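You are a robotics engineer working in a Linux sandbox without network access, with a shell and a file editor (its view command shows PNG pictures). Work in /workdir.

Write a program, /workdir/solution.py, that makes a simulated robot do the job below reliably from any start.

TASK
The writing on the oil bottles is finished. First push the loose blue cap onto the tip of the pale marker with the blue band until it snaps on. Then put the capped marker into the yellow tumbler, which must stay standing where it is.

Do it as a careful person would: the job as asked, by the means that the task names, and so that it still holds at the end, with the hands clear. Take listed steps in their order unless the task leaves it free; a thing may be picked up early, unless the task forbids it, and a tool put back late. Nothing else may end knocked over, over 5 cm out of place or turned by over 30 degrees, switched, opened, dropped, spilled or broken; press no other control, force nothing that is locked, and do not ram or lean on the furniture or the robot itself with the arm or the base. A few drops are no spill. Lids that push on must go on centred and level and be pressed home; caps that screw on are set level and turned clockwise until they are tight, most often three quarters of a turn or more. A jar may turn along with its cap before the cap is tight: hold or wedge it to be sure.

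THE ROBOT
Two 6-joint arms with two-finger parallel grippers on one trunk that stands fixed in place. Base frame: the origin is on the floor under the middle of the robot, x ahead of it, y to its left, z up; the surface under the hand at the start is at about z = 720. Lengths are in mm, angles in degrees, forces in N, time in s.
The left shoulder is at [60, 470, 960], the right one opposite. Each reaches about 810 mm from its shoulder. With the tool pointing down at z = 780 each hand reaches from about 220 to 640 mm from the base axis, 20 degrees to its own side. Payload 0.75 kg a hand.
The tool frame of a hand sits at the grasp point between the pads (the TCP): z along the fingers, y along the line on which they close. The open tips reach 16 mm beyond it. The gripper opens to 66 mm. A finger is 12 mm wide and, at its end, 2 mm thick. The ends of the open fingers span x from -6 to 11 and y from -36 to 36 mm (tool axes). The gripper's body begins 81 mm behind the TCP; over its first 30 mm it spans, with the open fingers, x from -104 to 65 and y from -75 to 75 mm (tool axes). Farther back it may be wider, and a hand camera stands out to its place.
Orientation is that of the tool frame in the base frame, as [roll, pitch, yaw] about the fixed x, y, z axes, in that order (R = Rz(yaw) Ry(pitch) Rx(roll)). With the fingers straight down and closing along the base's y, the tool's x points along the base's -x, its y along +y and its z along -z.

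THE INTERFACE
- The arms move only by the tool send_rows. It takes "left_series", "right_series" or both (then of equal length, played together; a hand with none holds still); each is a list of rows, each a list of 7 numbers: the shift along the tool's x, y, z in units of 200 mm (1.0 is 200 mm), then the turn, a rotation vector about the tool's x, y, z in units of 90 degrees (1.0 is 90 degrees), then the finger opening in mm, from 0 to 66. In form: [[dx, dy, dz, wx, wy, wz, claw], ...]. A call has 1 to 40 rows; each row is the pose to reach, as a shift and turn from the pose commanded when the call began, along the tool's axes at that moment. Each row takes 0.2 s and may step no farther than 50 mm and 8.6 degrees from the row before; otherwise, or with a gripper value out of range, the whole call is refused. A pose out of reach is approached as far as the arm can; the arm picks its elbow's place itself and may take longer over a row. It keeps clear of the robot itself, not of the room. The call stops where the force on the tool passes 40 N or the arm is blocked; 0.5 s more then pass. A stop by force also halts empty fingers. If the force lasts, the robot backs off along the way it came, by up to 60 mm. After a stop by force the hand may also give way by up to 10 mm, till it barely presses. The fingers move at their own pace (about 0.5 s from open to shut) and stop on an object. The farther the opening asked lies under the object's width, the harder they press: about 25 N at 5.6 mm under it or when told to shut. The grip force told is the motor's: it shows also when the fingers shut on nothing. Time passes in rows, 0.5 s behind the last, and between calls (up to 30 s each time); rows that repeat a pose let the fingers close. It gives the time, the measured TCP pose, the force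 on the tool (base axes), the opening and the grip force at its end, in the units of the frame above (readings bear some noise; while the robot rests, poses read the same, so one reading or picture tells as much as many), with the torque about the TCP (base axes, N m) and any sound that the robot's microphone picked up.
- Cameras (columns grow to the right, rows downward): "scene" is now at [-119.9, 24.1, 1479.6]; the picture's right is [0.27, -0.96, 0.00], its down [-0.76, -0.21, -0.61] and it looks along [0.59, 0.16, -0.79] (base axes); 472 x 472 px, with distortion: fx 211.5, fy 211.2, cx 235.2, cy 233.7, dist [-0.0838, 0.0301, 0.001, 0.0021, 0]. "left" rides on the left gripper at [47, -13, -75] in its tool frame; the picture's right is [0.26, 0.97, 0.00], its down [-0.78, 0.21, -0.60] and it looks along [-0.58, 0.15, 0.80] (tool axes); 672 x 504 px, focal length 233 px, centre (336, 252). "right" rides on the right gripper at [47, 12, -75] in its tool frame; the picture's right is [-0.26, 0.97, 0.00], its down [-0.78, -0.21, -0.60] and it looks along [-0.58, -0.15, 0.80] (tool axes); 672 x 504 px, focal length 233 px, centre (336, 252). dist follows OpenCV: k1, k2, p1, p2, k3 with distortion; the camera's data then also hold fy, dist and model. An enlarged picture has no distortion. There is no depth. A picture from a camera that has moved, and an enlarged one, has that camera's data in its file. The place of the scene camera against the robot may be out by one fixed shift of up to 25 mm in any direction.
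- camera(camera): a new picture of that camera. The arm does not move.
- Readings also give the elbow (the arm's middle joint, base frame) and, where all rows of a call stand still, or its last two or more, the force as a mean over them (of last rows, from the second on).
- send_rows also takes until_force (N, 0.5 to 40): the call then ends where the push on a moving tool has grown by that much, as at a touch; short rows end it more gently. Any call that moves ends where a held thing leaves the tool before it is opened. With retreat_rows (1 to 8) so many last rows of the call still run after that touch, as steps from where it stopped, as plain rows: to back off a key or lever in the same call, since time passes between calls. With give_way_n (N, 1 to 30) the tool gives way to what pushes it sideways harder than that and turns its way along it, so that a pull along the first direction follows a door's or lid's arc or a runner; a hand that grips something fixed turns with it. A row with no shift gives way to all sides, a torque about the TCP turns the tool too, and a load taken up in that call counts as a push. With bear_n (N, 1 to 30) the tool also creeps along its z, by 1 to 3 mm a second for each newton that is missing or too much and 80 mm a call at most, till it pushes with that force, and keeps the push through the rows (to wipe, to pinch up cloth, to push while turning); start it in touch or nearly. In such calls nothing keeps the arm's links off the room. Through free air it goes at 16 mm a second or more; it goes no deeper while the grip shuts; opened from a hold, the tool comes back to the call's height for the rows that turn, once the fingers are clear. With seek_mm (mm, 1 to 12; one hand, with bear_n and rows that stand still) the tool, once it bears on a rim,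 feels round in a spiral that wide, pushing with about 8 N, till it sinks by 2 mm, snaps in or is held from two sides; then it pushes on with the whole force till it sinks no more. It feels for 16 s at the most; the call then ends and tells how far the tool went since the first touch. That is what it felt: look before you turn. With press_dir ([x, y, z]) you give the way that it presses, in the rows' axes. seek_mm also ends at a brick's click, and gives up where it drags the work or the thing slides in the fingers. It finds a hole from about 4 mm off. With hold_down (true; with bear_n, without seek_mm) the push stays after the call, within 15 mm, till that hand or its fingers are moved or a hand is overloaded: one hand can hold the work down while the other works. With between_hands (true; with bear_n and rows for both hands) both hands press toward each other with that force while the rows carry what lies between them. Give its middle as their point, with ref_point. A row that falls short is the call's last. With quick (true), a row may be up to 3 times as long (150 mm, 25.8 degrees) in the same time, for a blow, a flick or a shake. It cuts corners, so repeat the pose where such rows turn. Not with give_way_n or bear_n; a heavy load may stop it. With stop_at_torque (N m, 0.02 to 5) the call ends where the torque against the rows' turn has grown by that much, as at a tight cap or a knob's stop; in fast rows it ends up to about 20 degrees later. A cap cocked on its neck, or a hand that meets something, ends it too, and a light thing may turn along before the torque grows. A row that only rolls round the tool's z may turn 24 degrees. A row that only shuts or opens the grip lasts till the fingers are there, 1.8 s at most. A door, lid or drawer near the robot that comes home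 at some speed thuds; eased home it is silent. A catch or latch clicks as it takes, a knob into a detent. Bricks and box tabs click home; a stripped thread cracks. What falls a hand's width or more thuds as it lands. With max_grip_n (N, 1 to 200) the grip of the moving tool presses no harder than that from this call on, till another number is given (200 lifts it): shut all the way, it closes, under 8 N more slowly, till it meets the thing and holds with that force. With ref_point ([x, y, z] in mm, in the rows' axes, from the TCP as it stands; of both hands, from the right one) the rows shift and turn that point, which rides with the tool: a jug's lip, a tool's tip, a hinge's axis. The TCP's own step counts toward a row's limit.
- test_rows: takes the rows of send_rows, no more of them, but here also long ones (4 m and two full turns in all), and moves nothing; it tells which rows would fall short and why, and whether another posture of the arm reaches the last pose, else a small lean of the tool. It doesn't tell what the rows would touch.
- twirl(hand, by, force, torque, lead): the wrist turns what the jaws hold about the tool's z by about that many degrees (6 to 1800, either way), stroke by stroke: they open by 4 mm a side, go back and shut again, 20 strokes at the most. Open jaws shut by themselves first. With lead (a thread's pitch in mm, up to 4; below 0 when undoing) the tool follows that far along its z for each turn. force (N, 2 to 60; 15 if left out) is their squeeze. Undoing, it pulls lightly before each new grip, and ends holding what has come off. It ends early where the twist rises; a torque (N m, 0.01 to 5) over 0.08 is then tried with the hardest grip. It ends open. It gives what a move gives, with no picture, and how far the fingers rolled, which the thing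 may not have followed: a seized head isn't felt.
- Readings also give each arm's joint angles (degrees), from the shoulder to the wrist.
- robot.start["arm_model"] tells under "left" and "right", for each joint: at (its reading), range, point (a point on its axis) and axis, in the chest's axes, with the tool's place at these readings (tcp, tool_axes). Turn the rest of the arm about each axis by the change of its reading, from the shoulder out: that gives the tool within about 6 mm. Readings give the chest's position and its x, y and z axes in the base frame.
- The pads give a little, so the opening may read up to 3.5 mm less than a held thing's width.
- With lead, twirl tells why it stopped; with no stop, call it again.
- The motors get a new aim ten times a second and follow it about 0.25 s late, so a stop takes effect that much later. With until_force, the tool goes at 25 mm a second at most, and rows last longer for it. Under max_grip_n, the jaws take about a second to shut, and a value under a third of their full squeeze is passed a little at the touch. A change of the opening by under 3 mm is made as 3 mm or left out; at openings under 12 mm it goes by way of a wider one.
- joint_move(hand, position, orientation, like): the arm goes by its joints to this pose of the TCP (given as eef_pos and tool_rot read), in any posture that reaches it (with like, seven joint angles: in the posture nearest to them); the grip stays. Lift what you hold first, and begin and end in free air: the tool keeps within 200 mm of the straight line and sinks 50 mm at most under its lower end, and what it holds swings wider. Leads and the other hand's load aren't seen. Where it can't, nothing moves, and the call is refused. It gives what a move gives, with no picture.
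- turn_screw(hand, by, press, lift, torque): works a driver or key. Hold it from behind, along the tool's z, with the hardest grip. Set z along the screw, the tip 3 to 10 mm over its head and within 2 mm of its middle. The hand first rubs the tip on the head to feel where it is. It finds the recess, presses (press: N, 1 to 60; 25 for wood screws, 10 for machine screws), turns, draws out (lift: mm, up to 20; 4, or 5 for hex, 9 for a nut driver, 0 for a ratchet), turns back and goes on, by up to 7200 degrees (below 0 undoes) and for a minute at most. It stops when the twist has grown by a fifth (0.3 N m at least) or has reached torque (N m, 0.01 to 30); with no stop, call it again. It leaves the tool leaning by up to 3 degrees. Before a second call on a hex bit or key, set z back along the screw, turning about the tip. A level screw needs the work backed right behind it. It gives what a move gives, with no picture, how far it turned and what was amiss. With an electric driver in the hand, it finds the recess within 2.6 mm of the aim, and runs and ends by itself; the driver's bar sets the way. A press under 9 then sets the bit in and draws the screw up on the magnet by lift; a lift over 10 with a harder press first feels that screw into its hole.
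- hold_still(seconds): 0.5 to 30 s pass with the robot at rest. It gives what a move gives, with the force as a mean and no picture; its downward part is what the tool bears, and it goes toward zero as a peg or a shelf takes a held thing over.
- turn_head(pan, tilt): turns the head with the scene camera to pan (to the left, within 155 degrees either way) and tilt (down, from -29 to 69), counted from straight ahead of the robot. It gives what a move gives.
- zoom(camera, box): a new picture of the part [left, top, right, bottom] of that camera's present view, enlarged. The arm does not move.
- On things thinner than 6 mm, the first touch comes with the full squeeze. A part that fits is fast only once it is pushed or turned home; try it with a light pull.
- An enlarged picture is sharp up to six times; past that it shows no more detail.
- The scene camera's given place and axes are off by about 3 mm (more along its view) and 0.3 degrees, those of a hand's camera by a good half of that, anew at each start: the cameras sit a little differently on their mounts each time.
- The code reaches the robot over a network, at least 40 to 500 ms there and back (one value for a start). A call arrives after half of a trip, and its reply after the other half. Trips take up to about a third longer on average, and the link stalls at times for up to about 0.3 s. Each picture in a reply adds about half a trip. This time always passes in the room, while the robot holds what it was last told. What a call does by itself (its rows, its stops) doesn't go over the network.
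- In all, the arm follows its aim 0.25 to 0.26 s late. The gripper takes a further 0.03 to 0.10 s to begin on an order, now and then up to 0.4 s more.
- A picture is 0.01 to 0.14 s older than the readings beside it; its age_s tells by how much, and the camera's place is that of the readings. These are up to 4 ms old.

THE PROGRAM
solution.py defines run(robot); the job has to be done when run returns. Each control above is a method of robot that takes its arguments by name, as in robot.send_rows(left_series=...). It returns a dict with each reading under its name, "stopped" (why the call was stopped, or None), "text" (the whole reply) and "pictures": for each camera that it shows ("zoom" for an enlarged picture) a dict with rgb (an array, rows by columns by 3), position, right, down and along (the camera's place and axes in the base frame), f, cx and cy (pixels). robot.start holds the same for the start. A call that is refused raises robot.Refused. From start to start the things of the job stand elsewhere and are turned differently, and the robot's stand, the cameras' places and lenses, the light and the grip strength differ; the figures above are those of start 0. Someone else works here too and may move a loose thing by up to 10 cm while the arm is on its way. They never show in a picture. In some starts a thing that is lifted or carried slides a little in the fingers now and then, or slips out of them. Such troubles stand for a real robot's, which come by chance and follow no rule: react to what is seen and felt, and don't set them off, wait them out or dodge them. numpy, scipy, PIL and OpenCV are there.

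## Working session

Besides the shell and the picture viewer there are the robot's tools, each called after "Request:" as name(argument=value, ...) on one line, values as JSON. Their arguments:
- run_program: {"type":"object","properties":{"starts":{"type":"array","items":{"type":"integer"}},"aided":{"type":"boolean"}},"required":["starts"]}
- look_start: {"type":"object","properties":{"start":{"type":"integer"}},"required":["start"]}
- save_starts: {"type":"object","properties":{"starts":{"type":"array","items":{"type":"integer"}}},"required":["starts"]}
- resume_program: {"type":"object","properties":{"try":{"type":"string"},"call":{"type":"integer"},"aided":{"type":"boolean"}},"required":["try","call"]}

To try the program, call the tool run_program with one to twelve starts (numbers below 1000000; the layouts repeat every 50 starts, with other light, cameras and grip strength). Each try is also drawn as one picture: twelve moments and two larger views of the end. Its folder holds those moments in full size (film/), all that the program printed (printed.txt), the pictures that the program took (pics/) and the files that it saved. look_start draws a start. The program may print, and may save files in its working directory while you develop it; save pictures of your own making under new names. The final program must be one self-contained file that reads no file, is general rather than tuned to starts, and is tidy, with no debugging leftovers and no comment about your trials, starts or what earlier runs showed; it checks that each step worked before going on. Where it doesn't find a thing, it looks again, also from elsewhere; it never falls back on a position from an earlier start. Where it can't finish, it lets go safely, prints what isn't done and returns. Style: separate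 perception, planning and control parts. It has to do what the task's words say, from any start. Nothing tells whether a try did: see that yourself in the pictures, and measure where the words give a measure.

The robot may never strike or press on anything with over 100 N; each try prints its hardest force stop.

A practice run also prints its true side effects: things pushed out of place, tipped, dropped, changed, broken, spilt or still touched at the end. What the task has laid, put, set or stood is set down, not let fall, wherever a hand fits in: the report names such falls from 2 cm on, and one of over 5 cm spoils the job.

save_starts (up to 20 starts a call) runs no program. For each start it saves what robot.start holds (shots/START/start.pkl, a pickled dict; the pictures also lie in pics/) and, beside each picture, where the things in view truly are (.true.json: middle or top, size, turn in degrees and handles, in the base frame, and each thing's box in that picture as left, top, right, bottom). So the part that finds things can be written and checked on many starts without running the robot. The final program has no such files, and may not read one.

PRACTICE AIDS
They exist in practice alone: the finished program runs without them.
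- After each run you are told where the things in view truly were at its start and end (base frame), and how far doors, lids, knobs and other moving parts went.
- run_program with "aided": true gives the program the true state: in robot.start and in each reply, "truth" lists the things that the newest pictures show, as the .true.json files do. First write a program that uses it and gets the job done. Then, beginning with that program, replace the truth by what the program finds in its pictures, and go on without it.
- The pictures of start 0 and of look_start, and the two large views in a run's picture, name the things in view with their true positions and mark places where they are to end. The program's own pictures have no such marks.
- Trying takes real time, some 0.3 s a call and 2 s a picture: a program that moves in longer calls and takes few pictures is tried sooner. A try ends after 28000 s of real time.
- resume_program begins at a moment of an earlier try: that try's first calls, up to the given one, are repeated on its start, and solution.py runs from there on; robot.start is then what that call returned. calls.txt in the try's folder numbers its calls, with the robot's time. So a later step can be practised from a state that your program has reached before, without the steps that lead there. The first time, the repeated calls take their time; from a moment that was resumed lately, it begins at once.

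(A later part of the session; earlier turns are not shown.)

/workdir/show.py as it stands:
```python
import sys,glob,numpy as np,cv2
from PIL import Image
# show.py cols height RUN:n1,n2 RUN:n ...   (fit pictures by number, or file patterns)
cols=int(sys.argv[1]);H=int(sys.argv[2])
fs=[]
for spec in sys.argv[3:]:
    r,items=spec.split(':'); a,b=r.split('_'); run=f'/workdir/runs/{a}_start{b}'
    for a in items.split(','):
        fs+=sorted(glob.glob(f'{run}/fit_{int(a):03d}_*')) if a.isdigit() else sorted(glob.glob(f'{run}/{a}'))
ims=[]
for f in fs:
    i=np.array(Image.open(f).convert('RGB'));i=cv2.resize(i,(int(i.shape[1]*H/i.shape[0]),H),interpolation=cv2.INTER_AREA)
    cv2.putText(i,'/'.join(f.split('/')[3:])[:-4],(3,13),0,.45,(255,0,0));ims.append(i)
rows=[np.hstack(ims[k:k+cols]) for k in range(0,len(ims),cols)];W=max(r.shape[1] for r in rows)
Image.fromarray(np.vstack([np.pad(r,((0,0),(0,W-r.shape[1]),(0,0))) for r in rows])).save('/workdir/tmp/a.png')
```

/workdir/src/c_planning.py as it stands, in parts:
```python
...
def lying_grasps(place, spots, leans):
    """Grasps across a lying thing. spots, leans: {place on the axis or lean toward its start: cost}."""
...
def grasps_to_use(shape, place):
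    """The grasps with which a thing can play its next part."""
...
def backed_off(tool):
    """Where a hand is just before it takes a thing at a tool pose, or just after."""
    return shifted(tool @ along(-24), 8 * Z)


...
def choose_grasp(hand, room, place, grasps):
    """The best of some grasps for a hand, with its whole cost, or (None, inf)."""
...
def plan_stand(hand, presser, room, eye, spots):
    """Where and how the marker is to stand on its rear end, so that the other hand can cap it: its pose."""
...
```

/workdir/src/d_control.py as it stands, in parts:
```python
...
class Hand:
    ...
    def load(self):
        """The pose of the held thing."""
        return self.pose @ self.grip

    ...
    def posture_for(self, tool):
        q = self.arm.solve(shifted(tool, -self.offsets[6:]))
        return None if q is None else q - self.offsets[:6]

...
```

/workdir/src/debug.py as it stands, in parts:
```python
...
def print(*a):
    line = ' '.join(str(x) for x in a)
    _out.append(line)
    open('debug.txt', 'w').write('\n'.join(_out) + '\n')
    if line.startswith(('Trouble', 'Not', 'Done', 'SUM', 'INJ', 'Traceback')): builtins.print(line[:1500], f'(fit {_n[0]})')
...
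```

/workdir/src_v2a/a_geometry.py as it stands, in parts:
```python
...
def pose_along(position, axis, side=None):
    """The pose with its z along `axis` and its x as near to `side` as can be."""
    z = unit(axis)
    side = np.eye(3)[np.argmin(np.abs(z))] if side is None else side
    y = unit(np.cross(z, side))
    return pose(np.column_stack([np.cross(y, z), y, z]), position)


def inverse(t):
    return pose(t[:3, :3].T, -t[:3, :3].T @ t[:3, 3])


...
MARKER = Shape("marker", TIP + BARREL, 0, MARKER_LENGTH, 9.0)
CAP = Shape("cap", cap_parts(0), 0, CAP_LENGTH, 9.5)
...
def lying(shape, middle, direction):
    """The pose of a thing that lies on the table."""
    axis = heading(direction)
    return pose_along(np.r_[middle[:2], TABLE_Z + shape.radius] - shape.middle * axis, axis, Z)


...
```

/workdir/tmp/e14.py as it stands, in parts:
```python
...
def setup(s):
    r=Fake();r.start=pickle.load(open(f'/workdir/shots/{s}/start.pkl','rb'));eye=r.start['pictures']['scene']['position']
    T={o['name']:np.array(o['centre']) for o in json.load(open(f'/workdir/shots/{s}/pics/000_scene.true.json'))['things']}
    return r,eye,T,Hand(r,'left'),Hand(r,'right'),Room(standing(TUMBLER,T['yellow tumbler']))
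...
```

View /workdir/tmp/a.png

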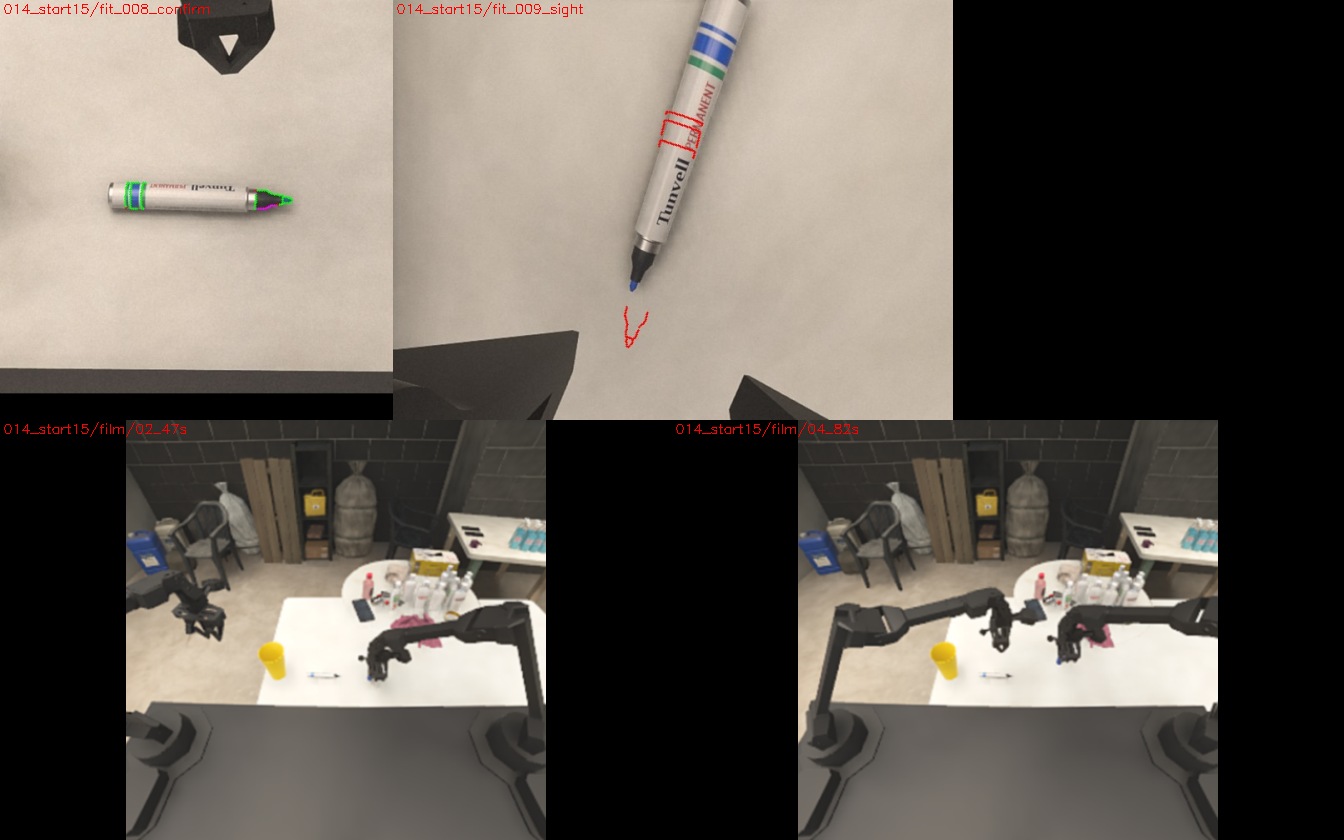

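```bash
cd /workdir && for s in 3 8 14 16; do echo == $s; grep -E "^(Trouble|fetch|stand|stow|  move)|grip left|offsets left|  at " runs/014_start$s/debug.txt | cut -c1-130 | head -32; done
```

```text
== 3
fetch cap cost 0.0
  at [ 0.2 -0.3 -1.5  0.   0.   0.3] 39.9
fetch marker cost 0.0
  offsets left [ 0.3 -0.1 -0.2  3.2 -0.2  0.5  3.8  1.2  0.4] sd [0.9 0.5 0.8 1.5 1.3 1.7 9.1 7.8 3.7]
  offsets left [ 0.5  0.1 -0.3  2.6 -0.1  0.9  6.9  3.3  0.1] sd [0.8 0.5 0.8 1.3 1.1 1.5 7.2 5.3 3.7]
  at [ 0.1 -0.3  1.4 -0.   0.1  0.1] 39.9
  grip left [ 0.5  0.4 -0.4 -0.3 -0.5 -0.1] [-52.2   0.4  -6.6] [55.   0.3 16.1] 16.2
stand [356.7 -57.6 720. ] [ -5.6   5.6 -56.7]
  grip left [ 6.  -0.   1.6  0.1 -7.2  0. ] [-49.    0.4 -11.8] [52.5  0.2 22.9] 16.2
Trouble: the right hand can't get over the marker
  grip left [ 0.1 -0.   0.1 -0.  -0.1  0. ] [-49.1   0.4 -11.7] [52.6  0.2 22.8] 16.2
Trouble: there is no place to stand the marker
  grip left [ 0.1 -0.   0.  -0.  -0.1  0.1] [-49.    0.4 -11.7] [52.6  0.2 22.8] 16.2
Trouble: there is no place to stand the marker
fetch cap cost 0.0
  at [-0.3  0.7 -0.4 -0.1  0.1  0. ] 40.3
  grip left [ 1.   0.   0.  -0.  -1.7 -0. ] [-48.6   0.4 -12.6] [51.8  0.3 24.4] 16.2
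fetch marker cost 0.0
  offsets left [ 0.5  0.1 -0.1  2.2 -0.   1.1  7.8  3.9  1.5] sd [0.7 0.6 0.8 0.6 0.7 1.1 6.5 5.1 3.8]
  offsets left [ 0.5  0.3 -0.3  2.3  0.   1.1  8.6  4.5  1.3] sd [0.8 0.6 0.7 0.7 0.8 1.2 6.2 4.9 3.8]
  at [ 0.7  0.1  0.6  0.2  0.1 -0. ] 40.3
  grip left [ 0.7  0.8  0.9  0.2 -0.1 -0.1] [-52.1   0.8  -5.9] [55.  -0.2 16. ] 16.2
stand [356.7 -57.6 720. ] [ -5.6   5.6 -56.7]
  grip left [ 6.  -0.4  0.4 -0.3 -6.5  0. ] [-50.1   0.4 -11.5] [52.8  0.2 22.2] 16.2
Trouble: the right hand can't get over the marker
fetch cap cost 0.0
  at [ 0.3  0.4 -0.8 -0.1  0.1  0. ] 40.3
  grip left [-0.7  0.   3.4  0.  -0.6 -0.1] [-47.4   0.4  -9.4] [52.7  0.2 22.5] 16.2
fetch marker cost 0.0
  offsets left [ 0.3  0.2 -0.2  2.2  0.   1.   9.3  4.4  2.7] sd [0.7 0.7 0.7 0.7 0.7 1.2 6.5 5.1 4. ]
  offsets left [ 0.3  0.5 -0.4  2.3  0.   1.   9.9  5.1  2.6] sd [0.8 0.6 0.7 0.9 0.8 1.3 6.3 4.5 4. ]
  at [ 0.2  0.  -0.6 -0.  -0.1  0.3] 40.3
== 8
fetch cap cost 1.4
  at [-1.2  0.1 -1.5 -0.  -0.1  0. ] 40.0
fetch marker cost 0.9
  offsets left [-0.2 -0.1 -0.1  1.5  0.6  2.   0.1 -1.1  0.6] sd [0.9 0.6 0.8 1.7 1.4 1.8 9.3 8.6 3.8]
  offsets left [ -0.8  -0.1  -0.1   3.    2.    1.2  -1.5 -12.7   0.8] sd [0.9 0.5 0.8 1.6 1.1 1.6 7.8 5.  3.8]
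  at [ 0.2  0.4 -1.5 -0.1 -0.1  0.1] 40.0
Trouble: the left hand was stopped: stopped in row 7 (left hand): the held thing left the tool; the commanded pose is now the meas
fetch marker cost 0.8
  offsets left [ -0.8  -0.1  -0.1   3.7   2.2   1.   -2.2 -13.9   0.6] sd [0.9 0.6 0.8 1.1 1.  1.5 7.6 4.7 3.8]
  offsets left [ -1.    0.   -0.2   3.9   2.2   0.8  -3.5 -14.6   0.5] sd [0.9 0.5 0.8 1.3 1.  1.5 7.1 4.5 3.8]
  at [ 1.  -0.7  0.2  0.1  0.2 -0. ] 40.0
  grip left [ 14.    4.    3.9   2.3 -18.   -0.5] [-45.4   2.  -16.1] [47.4  0.2 32.2] 16.4
Trouble: there is no place to stand the marker
  grip left [ 0.5 -0.   0.2 -0.  -0.4  0. ] [-44.9   1.9 -16.4] [47.2  0.3 32.5] 16.4
Trouble: there is no place to stand the marker
fetch cap cost 0.0
  at [-0.7 -0.8  1.8  0.2 -0.3 -0. ] 39.6
  grip left [ 5.8  1.3  0.2  1.3 -6.2 -0. ] [-41.3   2.3 -21.2] [43.3 -0.1 37.5] 16.4
fetch marker cost 0.2
  offsets left [ -0.7   0.   -0.3   3.    3.2   0.9  -1.3 -14.9   1. ] sd [0.8 0.5 0.9 0.5 0.8 1.  6.4 4.9 4. ]
  offsets left [ -1.    0.1  -0.2   2.9   3.1   1.1  -2.5 -15.2   1.8] sd [0.8 0.5 0.8 0.8 1.  1.2 6.4 5.  3.9]
  at [-0.6 -0.7 -0.4  0.1  0.1 -0.1] 40.3
  grip left [ 1.8  2.5 -0.6  0.3 -2.  -0.4] [-51.9   2.2  -6.7] [54.5  0.  17.7] 16.4
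stand [326.  -81.4 720. ] [ -5.6   5.6 -56.7]
  grip left [  8.1   1.    0.9   1.4 -10.1  -0. ] [-48.5   1.9 -14.2] [50.5  0.3 27.1] 16.4
Trouble: the right hand can't get over the marker
  grip left [ 0.4 -0.1  0.2 -0.1 -0.3 -0. ] [-48.5   1.8 -14. ] [50.5  0.4 27. ] 16.4
Trouble: there is no place to stand the marker
  grip left [-0. -0. -0. -0.  0.  0.] [-48.5   1.8 -14. ] [50.5  0.4 27. ] 16.4
Trouble: there is no place to stand the marker
fetch cap cost 0.0
  at [-1.3 -0.9  2.   0.3 -0.3  0.1] 39.6
== 14
fetch cap cost 0.0
  at [-0.2  0.9 -0.9 -0.2  0.2  0.1] 40.0
fetch marker cost 0.4
  offsets left [-0.5 -0.1 -0.4  0.6 -1.6  3.2  2.6 -8.6  0.1] sd [0.9 0.5 0.8 1.6 1.3 1.7 9.3 7.7 3.8]
  offsets left [ -0.5   0.1  -0.5   0.8  -1.    3.1   4.4 -10.4  -0. ] sd [0.8 0.5 0.8 1.4 1.1 1.5 7.3 5.3 3.8]
  at [-0.7  0.4 -0.4 -0.  -0.3  0. ] 39.8
  grip left [ 10.4   2.4   2.9   0.2 -16.9  -0.2] [-49.1   2.4  -6.9] [52.1 -0.2 23.9] 16.2
Trouble: there is no place to stand the marker
  grip left [ 0.2  0.   0.2 -0.  -0.3  0.1] [-48.8   2.4  -7. ] [51.9 -0.1 24.2] 16.2
Trouble: there is no place to stand the marker
fetch cap cost 0.0
  at [-1.3 -0.3  0.6  0.1 -0.4 -0.1] 39.5
  grip left [ 0.3 -0.  -0.   0.  -0.2 -0. ] [-48.7   2.4  -7.3] [51.9 -0.1 24.4] 16.2
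fetch marker cost 0.0
  offsets left [-0.4  0.  -0.4  0.4 -1.3  4.   3.5 -8.9  0.7] sd [0.8 0.5 0.8 0.7 0.8 1.4 6.7 5.5 3.9]
  offsets left [-0.3  0.2 -0.5  0.3 -1.1  4.   4.  -8.5  0.2] sd [0.8 0.5 0.8 0.6 0.9 1.3 6.4 5.6 3.9]
  at [ 0.6  0.2  0.2 -0.1  0.   0.3] 40.2
  grip left [ 1.2  2.8 -0.3  0.5 -0.4 -0.3] [-53.2   2.8  -6.4] [55.  -0.5 16.2] 16.2
stand [356.2 -84.1 720. ] [ -5.6   5.6 -56.7]
  grip left [ 0.2 -0.2 -0.1 -0.2 -0.1  0.1] [-53.2   2.6  -6.7] [54.9 -0.3 16.3] 16.2
  grip left [ 1.2  1.1  0.9 -0.   0.3 -1.5] [-53.5   2.4  -3.9] [55.2 -0.1 15.3] 16.2
fetch capped marker cost 0.0
Trouble: the capped marker is not where it was
fetch capped marker cost 0.0
  offsets left [-0.2  0.2 -0.6  0.1 -1.   4.2  5.1 -9.2  1.2] sd [0.8 0.7 0.8 0.7 0.8 1.  6.9 5.7 3.9]
  offsets left [-0.1  0.1 -0.5 -0.4 -1.3  4.   5.  -7.   2.5] sd [0.9 0.7 0.8 1.3 0.9 1.8 6.6 5.3 4. ]
  at [ 1.1 -0.6 -2.3  0.3  0.2  0.1] 40.2
  grip left [-3.5  0.6 -3.  -0.3  0.4  0.1] [97.   2.6 80.9] [-46.5  -0.  -33.4] 16.0
stow [12.   6.9 55.6] [ 34.9  12.9 -43.6] gap 14.926061851667868
  grip left [ 0.1 -0.5 -0.5 -0.6  0.2  0.1] [97.5  2.2 80.9] [-46.8   0.3 -33. ] 16.2
== 16
fetch cap cost 0.0
  at [ 0.5 -0.5  0.7 -0.   0.1 -0.2] 40.0
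fetch marker cost 2.7
  offsets left [ 0.1 -0.  -0.1  2.6 -2.2  0.4 -4.7  7.5 -1. ] sd [0.8 0.5 0.9 0.3 0.7 1.2 5.8 5.2 3.8]
  offsets left [ 0.1 -0.1 -0.   2.7 -2.   0.3 -4.6  6.5 -1.2] sd [0.8 0.5 0.9 0.6 0.8 1.2 5.9 5.  3.8]
  at [-0.1  0.1 -0.7 -0.2 -0.1 -0. ] 40.0
  grip left [ 1.6 -2.8  0.9 -1.  -1.1  0.7] [-41.   -2.6  -1.1] [54.8  0.8 16.9] 16.2
Trouble: there is no place to stand the marker
  grip left [ 0.2 -0.   0.  -0.  -0.1  0. ] [-41.   -2.6  -1.2] [54.7  0.8 17. ] 16.2
Trouble: there is no place to stand the marker
fetch cap cost 0.0
  at [ 0.9  0.5  0.2 -0.1  0.2 -0. ] 40.6
  grip left [ 0.3  0.2 -0.   0.4 -0.2  0.1] [-40.9  -2.3  -1.5] [54.7  0.4 17.1] 16.2
fetch marker cost 0.1
  offsets left [ 0.  -0.1 -0.   2.9 -2.   0.5 -5.   6.8 -0.8] sd [0.8 0.5 0.8 0.5 0.8 1.2 5.9 4.9 3.8]
  offsets left [-0.  -0.  -0.1  3.  -1.9  0.4 -5.1  6.5 -1.1] sd [0.8 0.5 0.8 0.6 0.9 1.2 5.9 4.9 3.7]
  at [ 0.1 -1.7  1.   0.1  0.2  0. ] 40.0
  grip left [ 0.6 -2.5  1.2 -0.6 -0.5  0.1] [-51.   -2.4  -6.5] [54.9  0.5 16.5] 16.2
stand [ 351.5 -107.2  720. ] [ -5.6   5.6 -56.7]
  grip left [ 0.1  0.  -0.4  0.1  0.4  0. ] [-51.4  -2.4  -6.7] [55.   0.4 16.2] 16.2
  grip left [ 0.   0.4  0.5 -0.1  0.4 -0. ] [-51.5  -2.4  -4.9] [55.2  0.4 15.3] 16.2
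fetch capped marker cost 0.0
  offsets left [-0.5  0.1  0.   3.3 -1.7 -0.9 -0.7  5.8  0.7] sd [0.8 0.6 0.8 0.6 0.7 1.1 5.7 5.2 3.7]
  offsets left [-0.4  0.1  0.1  3.1 -2.2 -1.   0.3  6.6  2. ] sd [0.8 0.6 0.8 1.2 0.9 1.7 5.9 5.4 3.7]
  at [ 3.  -2.8 -2.   0.4  0.3  0. ] 40.3
  grip left [-0.1  0.  -1.3 -1.1  1.8  1.2] [91.9  0.1 81.5] [-47.3  -0.7 -32.4] 16.0
stow [ -0.  -13.9  55.6] [  3.7 -37.9 -42.8] gap 13.664094834104777
  grip left [ 1.  -1.  -0.2 -0.6 -0.3  0.2] [92.1 -1.3 81.5] [-47.4  -0.1 -32.1] 16.0
```

```bash
cd /workdir && sed -n '/fetch capped/,$p' runs/014_start3/debug.txt | grep -vE "fit .* confirm|rear|offsets" | cut -c1-150 | head -40; echo; sed -n '/fetch capped/,$p' runs/014_start8/debug.txt | grep -vE "fit .* confirm|rear" | cut -c1-190 | head -40
```

```text
fetch capped marker cost 0.0
  fit 62 sight ['capped marker'] agree [[141]] differ [[35]]
  fit 63 sight ['capped marker'] agree [[142]] differ [[32]]
  at [-1.6  2.4 -0.4 -0.4 -0.2 -0.1] 40.3
   >> 219 send_rows stopped in row 7 (left hand): the held thing left the tool; the commanded pose is now the measured one ['stopped in row 7 (left ha
Trouble: the left hand was stopped: stopped in row 7 (left hand): the held thing left the tool; the commanded pose is now the measured one
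survey 25 {'tumbler': array([382. , 300.4, 790.8]), 'capped marker': array([317.1,  53.6, 729.3])}
fetch capped marker cost 0.4
  fit 67 sight ['capped marker'] agree [[164]] differ [[14]]
  fit 68 sight ['capped marker'] agree [[162]] differ [[24]]
  at [-0.   1.2 -5.6 -0.4 -0.4 -0. ] 39.3
   >> 237 send_rows stopped in row 7 (left hand): the held thing left the tool; the commanded pose is now the measured one ['stopped in row 7 (left ha
Trouble: the left hand was stopped: stopped in row 7 (left hand): the held thing left the tool; the commanded pose is now the measured one
survey 25 {'tumbler': array([382. , 300.4, 790.8]), 'capped marker': array([319. ,  73.1, 729.3])}
fetch capped marker cost 0.5
  fit 72 sight ['capped marker'] agree [[164]] differ [[15]]
  fit 73 sight ['capped marker'] agree [[164]] differ [[26]]
  at [-0.5  0.7 -6.2 -0.3 -0.2 -0.2] 38.9
  fit 74 find_grip ['capped marker'] agree [[113]] differ [[19]]
  grip left [-0.4 -0.2 -0.9 -0.6  0.1 -1.7] [-97.9  -0.4  74.4] [ 49.8   0.5 -28.3] 16.2
stow [13.9  0.  55.6] [ 41.5  -0.3 -39.5] gap 16.33321161032716
  fit 76 find_grip ['capped marker'] agree [[96]] differ [[32]]
  grip left [-0.5  1.1 -0.8  0.4  0.2 -4.4] [-98.   -0.   75.8] [ 49.6   0.4 -28.7] 16.2
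  fit 77 watch ['capped marker', 'tumbler'] agree [[68, 176], [84, 84]] differ [[0, 13], [39, 0]]
  fit 78 watch ['capped marker', 'tumbler'] agree [[9, 131], [75, 37]] differ [[49, 18], [14, 0]]
blue 78.14999961548206
Done: the capped marker stands in the tumbler.
SUM force ['21'] [' snap'] worst [(0.57, (78, 'watch')), (0.68, (56, 'watch'))] ['blue 78.1']

fetch capped marker cost 1.6
Trouble: the capped marker is not where it was
survey 24 {'tumbler': array([380.4, 165.8, 790.7]), 'capped marker': array([382.9,   2.1, 729.3])}
fetch capped marker cost 1.7
  fit 73 sight ['capped marker', 'tumbler'] agree [[172, 0], [69, 63]] differ [[5, 7], [7, 30]]
  offsets left [ -0.9   0.3   0.7   4.2   1.9   0.5  -0.1 -16.3   6.9] sd [0.7 0.6 0.8 0.4 0.5 0.9 6.  4.5 3.7]
  fit 74 sight ['capped marker'] agree [[169]] differ [[15]]
  offsets left [ -0.9   0.3   0.7   4.4   1.9   0.4  -0.3 -16.4   6.8] sd [0.7 0.6 0.8 0.4 0.6 1.1 6.1 4.5 3.8]
   >> 249 send_rows stopped in row 6 (left hand): the force on the tool passed its limit at 40 N (the readings are from after the stop); the commanded pose is now the measured one ['stops so
Trouble: the left hand was stopped: stopped in row 6 (left hand): the force on the tool passed its limit at 40 N (the readings are from after the stop); the commanded pose is now the measure
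   >> 250 hold_still None ['stops so far: 1, the hardest at 40 N']
   >> 251 hold_still None ['stops so far: 1, the hardest at 40 N']
   >> 252 send_rows None ['stops so far: 1, the hardest at 40 N']
   >> 253 joint_move None ['stops so far: 1, the hardest at 40 N']
survey 24 {'tumbler': array([380.3, 165.8, 790.7]), 'capped marker': array([382.8,   3. , 729.3])}
fetch capped marker cost 1.5
   >> 256 send_rows None ['stops so far: 1, the hardest at 40 N']
  fit 79 sight ['capped marker', 'tumbler'] agree [[167, 0], [68, 64]] differ [[10, 11], [4, 28]]
  offsets left [ -0.9   0.3   0.7   4.2   2.    0.5   0.3 -16.5   6.7] sd [0.7 0.6 0.8 0.4 0.5 0.9 6.2 4.4 3.7]
   >> 261 send_rows None ['stops so far: 1, the hardest at 40 N']
  fit 80 sight ['capped marker'] agree [[181]] differ [[10]]
  offsets left [ -0.9   0.3   0.7   4.4   2.    0.5  -0.1 -16.7   6.6] sd [0.7 0.6 0.8 0.4 0.7 1.2 6.2 4.5 3.8]
   >> 263 send_rows None ['stops so far: 1, the hardest at 40 N']
   >> 264 send_rows None ['stops so far: 1, the hardest at 40 N']
   >> 265 send_rows None ['stops so far: 1, the hardest at 40 N']
   >> 266 send_rows None ['stops so far: 1, the hardest at 40 N']
   >> 267 send_rows None ['stops so far: 1, the hardest at 40 N']
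  at [ 0.3 -0.2 -1.4  0.1 -0.2  0.1] 40.3
   >> 268 send_rows None ['stops so far: 1, the hardest at 40 N']
   >> 269 send_rows None ['stops so far: 1, the hardest at 40 N']
  fit 81 find_grip ['capped marker'] agree [[140]] differ [[9]]
  grip left [ 1.   2.5 -0.3  0.3 -0.1 -1.7] [-98.8   2.7  70.4] [ 49.7  -0.3 -28.5] 16.4
stow [ -6.9 -12.   55.6] [-11.6 -39.9 -39.4] gap 13.219818662889423
   >> 272 send_rows None ['stops so far: 1, the hardest at 40 N']
  fit 83 find_grip ['capped marker'] agree [[112]] differ [[37]]
  grip left [-2.1  1.  -0.8  0.4  0.9  5. ] [-98.4   3.   72.8] [ 49.2  -0.4 -29.3] 16.4
  fit 84 watch ['capped marker', 'tumbler'] agree [[77, 180], [95, 94]] differ [[26, 7], [46, 0]]
   left grip step [ 0.1 -0.1  0.2  0.  -0.  -0. ] offsets [ -0.8   0.2   0.9   5.1   2.    1.7  -2.2 -17.7   5.7]
   >> 276 send_rows None ['stops so far: 1, the hardest at 40 N']
   >> 277 send_rows None ['stops so far: 1, the hardest at 40 N']
```

```bash
cd /workdir && cat > calls.py <<'EOF'
import pickle,sys,numpy as np
np.set_printoptions(precision=1,suppress=True,linewidth=200)
a,b=sys.argv[1].split('_');side=sys.argv[2];lo,hi=map(int,sys.argv[3:5])
for e in pickle.load(open(f'/workdir/runs/{a}_start{b}/log.pkl','rb')):
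    if lo<=e['n']<=hi:
        r=e['reply']
        if e['name']=='zoom': print(e['n'],'zoom',e['args']['camera']); continue
        rows=e['args'].get(side+'_series')
        print(e['n'],e['name'],len(rows) if rows else '-',r['clock'],np.array(r[side+'_eef_pos']),np.array(r[side+'_tool_rot']),'F',np.array(r[side+'_force']),'w',r[side+'_gripper_width'],r[side+'_gripper_force'],'q',np.delete(r[side+'_joint angles'],2),(r['stopped'] or '')[:50])
EOF
python calls.py 014_3 left 212 221;python calls.py 014_3 left 229 238; python calls.py 014_8 left 244 250; python show.py 3 330 014_3:63,68,73 014_8:74,73
```

```text
212 send_rows 12 285.9 [340.4  87.5 769.8] [-179.7   37.5   60.6] F [-2.8  2.5 -0.3] w 40.3 0.0 q [  39.1   40.1   98.    52.6   49.1 -118.7] 
213 zoom left
214 send_rows 7 288.0 [336.2  75.3 745.2] [-178.6   37.4   61.6] F [ 3.6 -2.8 -2.8] w 40.3 0.1 q [  40.7   44.3   95.6   54.2   47.5 -118.9] 
215 send_rows 4 289.4 [332.6  76.6 745.6] [-178.    37.6   61.5] F [-7.   5.2 -0.3] w 40.3 0.1 q [  40.7   44.1   96.    54.2   48.  -119.1] 
216 send_rows 4 290.9 [332.7  77.3 744.6] [-177.8   37.4   61.9] F [-2.4  3.3 -0.6] w 40.3 0.1 q [  40.7   44.2   96.    54.    47.9 -118.6] 
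217 send_rows 5 292.5 [333.4  72.  741.7] [-178.5   37.7   61.8] F [ 4.  -3.7 -1.5] w 40.3 0.2 q [  41.1   44.9   95.5   55.1   47.1 -119.3] 
218 send_rows 4 293.9 [333.4  72.2 741.7] [-178.3   37.6   62.1] F [-5.9  3.4  1.2] w 16.2 33.0 q [  41.1   44.8   95.5   54.9   47.1 -118.8] 
219 send_rows 7 296.0 [338.3  86.6 778.7] [-177.7   37.4   61.4] F [ 3.9 -1.7  0. ] w 0.0 24.5 q [  39.3   39.3   97.    50.6   51.3 -115.6] stopped in row 7 (left hand): the held thing left 
220 hold_still - 297.0 [338.2  86.6 778.7] [-177.7   37.4   61.4] F [ 3.2 -2.  -0.1] w 0.0 24.2 q [  39.3   39.3   97.    50.6   51.3 -115.6] 
221 hold_still - 298.1 [338.2  86.6 778.7] [-177.7   37.4   61.4] F [-0.2  0.8 -0.4] w 0.0 24.1 q [  39.3   39.3   97.    50.6   51.3 -115.6] 
229 zoom scene
230 zoom left
231 send_rows 9 306.8 [346.6  99.  770.1] [-168.4   31.    66.2] F [-3.7  2.7 -1.5] w 39.9 0.1 q [  39.    42.7   89.7   39.2   58.6 -102.4] 
232 zoom left
233 send_rows 7 308.9 [339.4  92.6 745.6] [-165.7   31.    68. ] F [ 1.8 -1.  -2.4] w 39.9 0.8 q [  39.9   46.7   87.9   40.3   58.3 -101.8] 
234 send_rows 4 310.3 [338.6  93.6 745.6] [-165.5   30.8   67.6] F [ 5.  -3.6 -1.4] w 39.9 0.2 q [  40.    46.7   87.8   39.8   58.6 -101.8] 
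235 send_rows 5 311.9 [339.   93.4 745.4] [-165.6   31.1   67.9] F [-4.7  8.6  6.2] w 39.3 0.1 q [  39.8   46.7   88.1   40.4   58.3 -102.1] 
236 send_rows 4 313.2 [338.8  93.4 745.5] [-165.6   31.    67.9] F [ 2.4 -1.4 -0.2] w 16.2 32.4 q [  39.9   46.7   88.    40.2   58.4 -101.9] 
237 send_rows 7 315.7 [346.3 100.2 779.8] [-165.4   30.7   67.6] F [-1.1  1.6  0.8] w 0.0 23.3 q [ 38.8  42.6  87.8  37.8  62.5 -99.5] stopped in row 7 (left hand): the held thing left 
238 hold_still - 316.8 [346.3 100.2 779.9] [-165.4   30.7   67.6] F [-0.6  0.9  0.1] w 0.0 23.5 q [ 38.8  42.6  87.8  37.8  62.5 -99.5] 
244 zoom scene
245 zoom left
246 zoom left
247 send_rows 10 391.4 [318.3 -25.  756.1] [-179.8   25.1 -147.5] F [ 3.8 -9.2 -2.3] w 40.3 0.1 q [ 70.9  62.   49.8 -25.2  75.7 111.3] 
248 zoom left
249 send_rows 8 393.9 [328.  -28.2 744.1] [ 175.5   24.4 -150.5] F [  5.9 -14.8  -0.5] w 40.3 0.1 q [ 69.7  69.1  37.5 -23.4  83.  105. ] stopped in row 6 (left hand): the force on the too
250 hold_still - 395.2 [327.9 -28.1 744. ] [ 175.5   24.4 -150.5] F [  5.3 -13.4  -0.9] w 40.3 0.1 q [ 69.7  69.1  37.6 -23.4  83.  105. ] 
```

View /workdir/tmp/a.png

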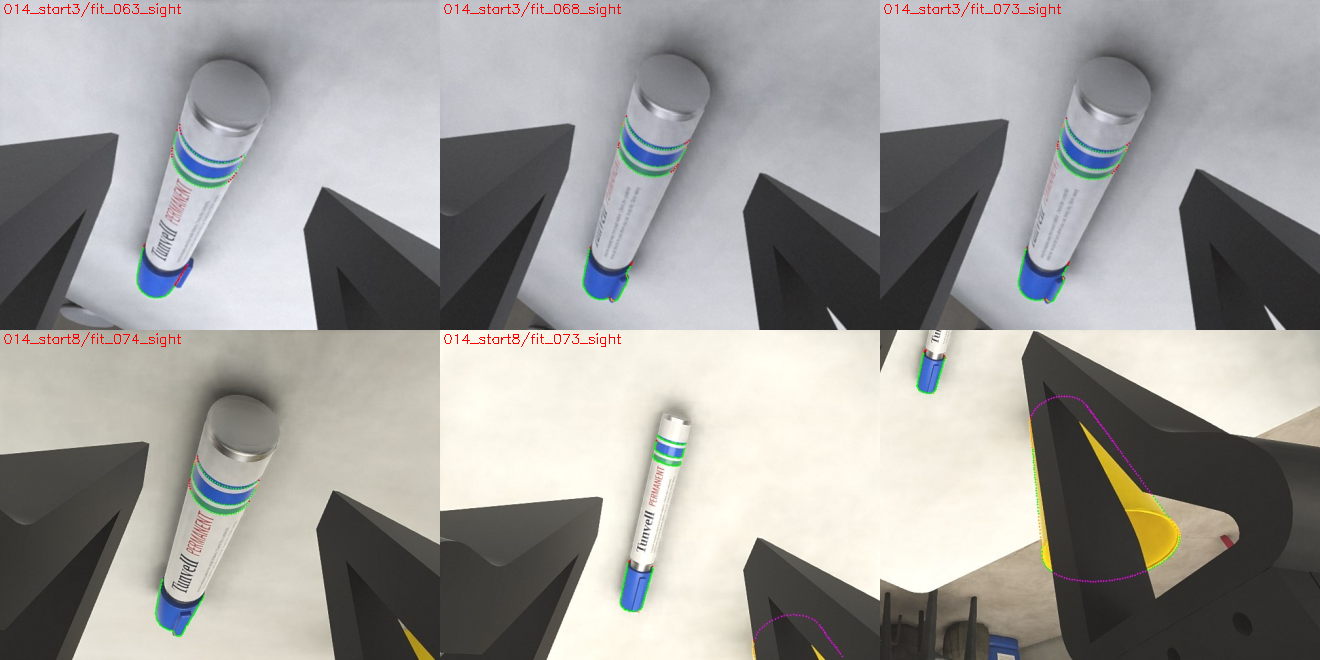

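```bash
cd /workdir && sed -n '/fit 17/,/fit 28/p' runs/014_start18/debug.txt | cut -c1-170 ; python show.py 1 330 014_18:21,22 014_5:28
```

```text
  fit 17 find_grip ['marker'] agree [[172]] differ [[2]]
  grip left [ 0.4  2.5  0.5 -0.2 -0.6  0.2] [-54.6   2.5  -1.1] [56.6  0.2  8.7] 16.4
stand [348.3 -80.  720. ] [ -5.6   5.6 -56.7]
  fit 18 find_grip ['marker'] agree [[97]] differ [[43]]
  grip left [ 2.8 -0.5 -0.2 -0.2 -1.3 -0. ] [-54.4   2.   -3.8] [56.4  0.4  9.9] 16.4
  fit 19 watch ['marker'] agree [[78], [89]] differ [[10], [32]]
   left grip step [-2.2 -0.4 -0.3 -0.1  1.8  0. ] offsets [ -1.2   0.5  -0.2   4.3  -2.    1.4  -4.1 -15.6  -0.3]
  rear [344.  -74.6 737.7] [ -4.6   7.7 -56.6]
  fit 20 find_grip ['cap'] agree [[88]] differ [[18]]
  grip right [-0.3 -0.   0.4 -0.1  0.6 -0.6] [ 1.7  1.  -1.3] [-0.  -0.7 57.3] 19.5
  fit 21 watch ['marker', 'cap'] agree [[79, 83], [82, 20], [21, 93]] differ [[12, 3], [40, 45], [34, 14]]
   left grip step [-0.8  0.4  0.   0.2  0.5  0. ] offsets [ -1.2   0.5  -0.2   4.   -2.1   1.   -3.3 -16.   -0.6]
   right grip step [ 0.2  0.  -0.2 -0.  -0.4 -3.9] offsets [-0.1 -0.1  0.2 -2.4 -1.8 -0.1 -6.1 -6.3 -1.4]
  mouth [  3.7  -1.1 -29. ] tilt [-0.5  1.2]
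  rear [349.7 -81.9 717.1] [ -6.    5.7 -56.7]
  fit 22 watch ['marker', 'cap'] agree [[78, 80], [83, 45], [14, 90]] differ [[9, 2], [42, 34], [35, 14]]
Trouble: the marker is not seen where it should be
  fit 23 find_grip ['marker'] agree [[118]] differ [[26]]
  grip left [-0.2  0.5  0.5  0.3 -0.7  0. ] [-54.7   2.6  -0.7] [56.7  0.1  8.4] 16.4
  fit 24 find_grip ['cap'] agree [[86]] differ [[13]]
  grip right [-0.3 -0.1  0.2 -0.1  0.9  0.2] [ 1.7  1.  -1.3] [ 0.5 -0.5 57.3] 19.5
  fit 25 confirm ['tumbler'] agree [[117]] differ [[7]]
survey 25 {'tumbler': array([507. , 190.8, 790.7])}
stand [348.3 -80.  720. ] [ -5.6   5.6 -56.7]
  fit 26 find_grip ['marker'] agree [[119]] differ [[22]]
  grip left [ 0.1 -0.   0.  -0.  -0.1  0. ] [-54.7   2.6  -0.8] [56.7  0.1  8.5] 16.4
  fit 27 watch ['marker'] agree [[86], [122]] differ [[5], [18]]
   left grip step [-0.2 -0.  -0.1  0.   0.3  0. ] offsets [ -1.2   0.5  -0.2   4.3  -2.3   1.1  -3.1 -16.   -0.4]
  rear [348.3 -79.6 737.7] [ -5.1   6.4 -56.7]
  fit 28 find_grip ['cap'] agree [[88]] differ [[20]]
```

View /workdir/tmp/a.png

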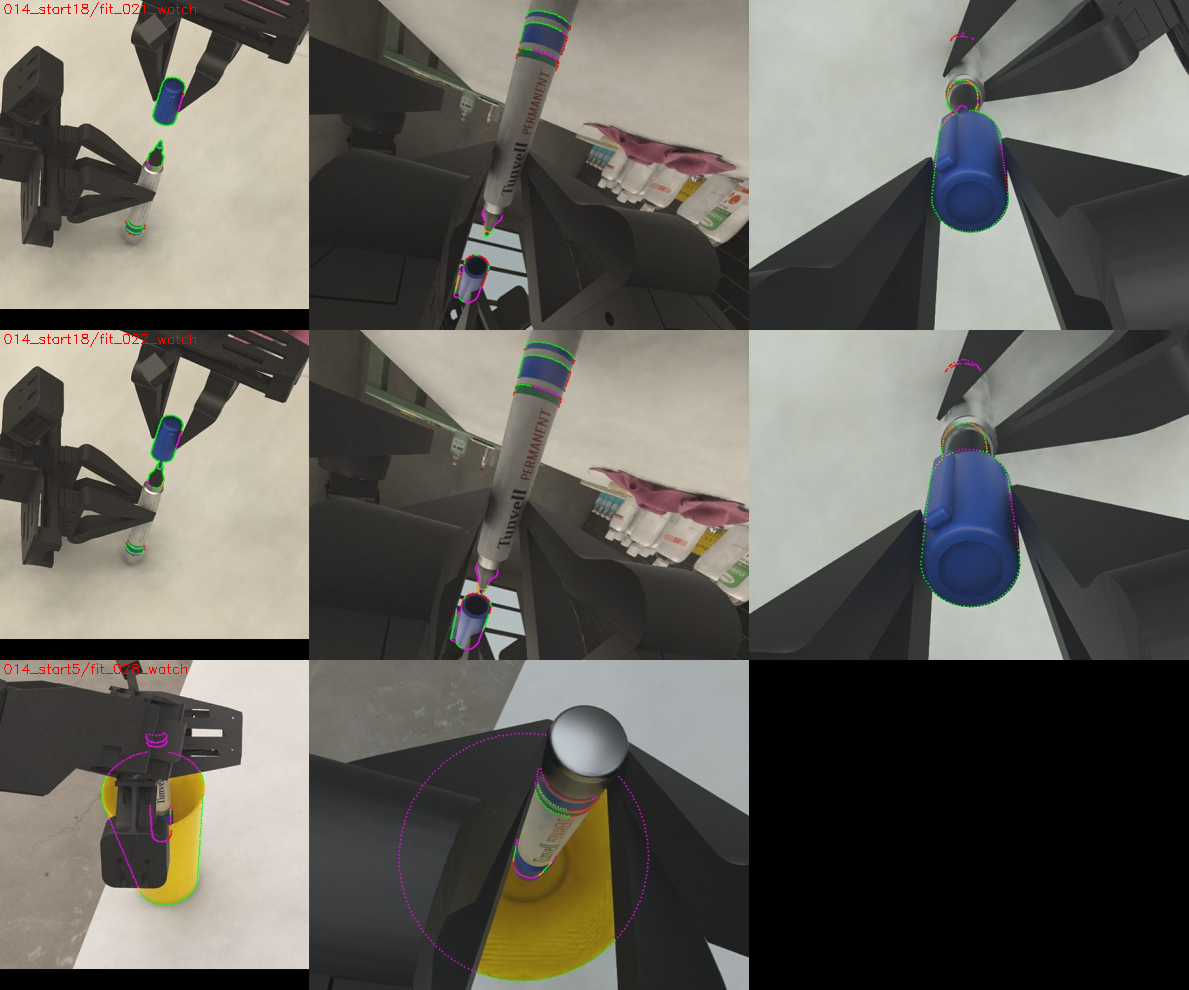

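```bash
cd /workdir && cat > tmp/e18.py <<'EOF'
exec(open('/workdir/tmp/e14.py').read().split("if __name__")[0])
_ch=cheapest
def cheapest(o,l):
    o=list(o);global last;last=min((c for c,_ in o),default=np.inf);return _ch(o,l)
for s in (3,16):
    r,eye,T,L,R,room=setup(s);L.width=R.width=17
    mk=lying(MARKER,T['blue marker'],88);cap=pose_along(T['blue marker cap']+[0,0,18],-Z,-Y)
    spots=[p+[x,0] for p in np.linspace(T['blue marker'][:2],T['blue marker cap'][:2],5) for x in (-45,0,45,90,135)]
    g2,c2=choose_grasp(R,room,cap,grasps_to_use(CAP,cap));R.q=R.posture_for(backed_off(cap@g2.tool));R.held,R.grip=CAP,inverse(g2.tool)
    print('layout',s)
    for sp in (38,46,56,66,76,86):
        row=[]
        for lean in (15,8,0,-8,-16,-24,-32,-40):
            g=list(lying_grasps(mk,{sp:0},{lean:0}))[1]
            L.held,L.grip=MARKER,inverse(g.tool)
            try: plan_stand(L,R,room,eye,spots)
            except Trouble: pass
            row.append('%5.1f'%last)
        print(sp,' '.join(row))
EOF
python tmp/e18.py
```

```text
layout 3
38   2.9   1.8   1.5   1.6   2.6   inf   inf   inf
46   4.2   2.4   1.5   1.4   2.1   inf   inf   inf
56   inf   3.8   2.0   1.4   1.8   inf   inf   inf
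66   inf   inf   3.2   1.8   1.7   inf   inf   inf
76   inf   inf   inf   2.8   1.8   2.9   inf   inf
86   inf   inf   inf   inf   2.5   3.0   inf   inf
layout 16
38   3.2   2.3   1.6   1.6   2.6   inf   inf   inf
46   4.2   2.8   1.7   1.5   2.1   inf   inf   inf
56   inf   3.7   2.3   1.5   1.9   inf   inf   inf
66   inf   inf   3.2   1.9   1.8   inf   inf   inf
76   inf   inf   inf   2.8   1.9   3.2   inf   inf
86   inf   inf   inf   inf   2.5   3.1   inf   inf
```

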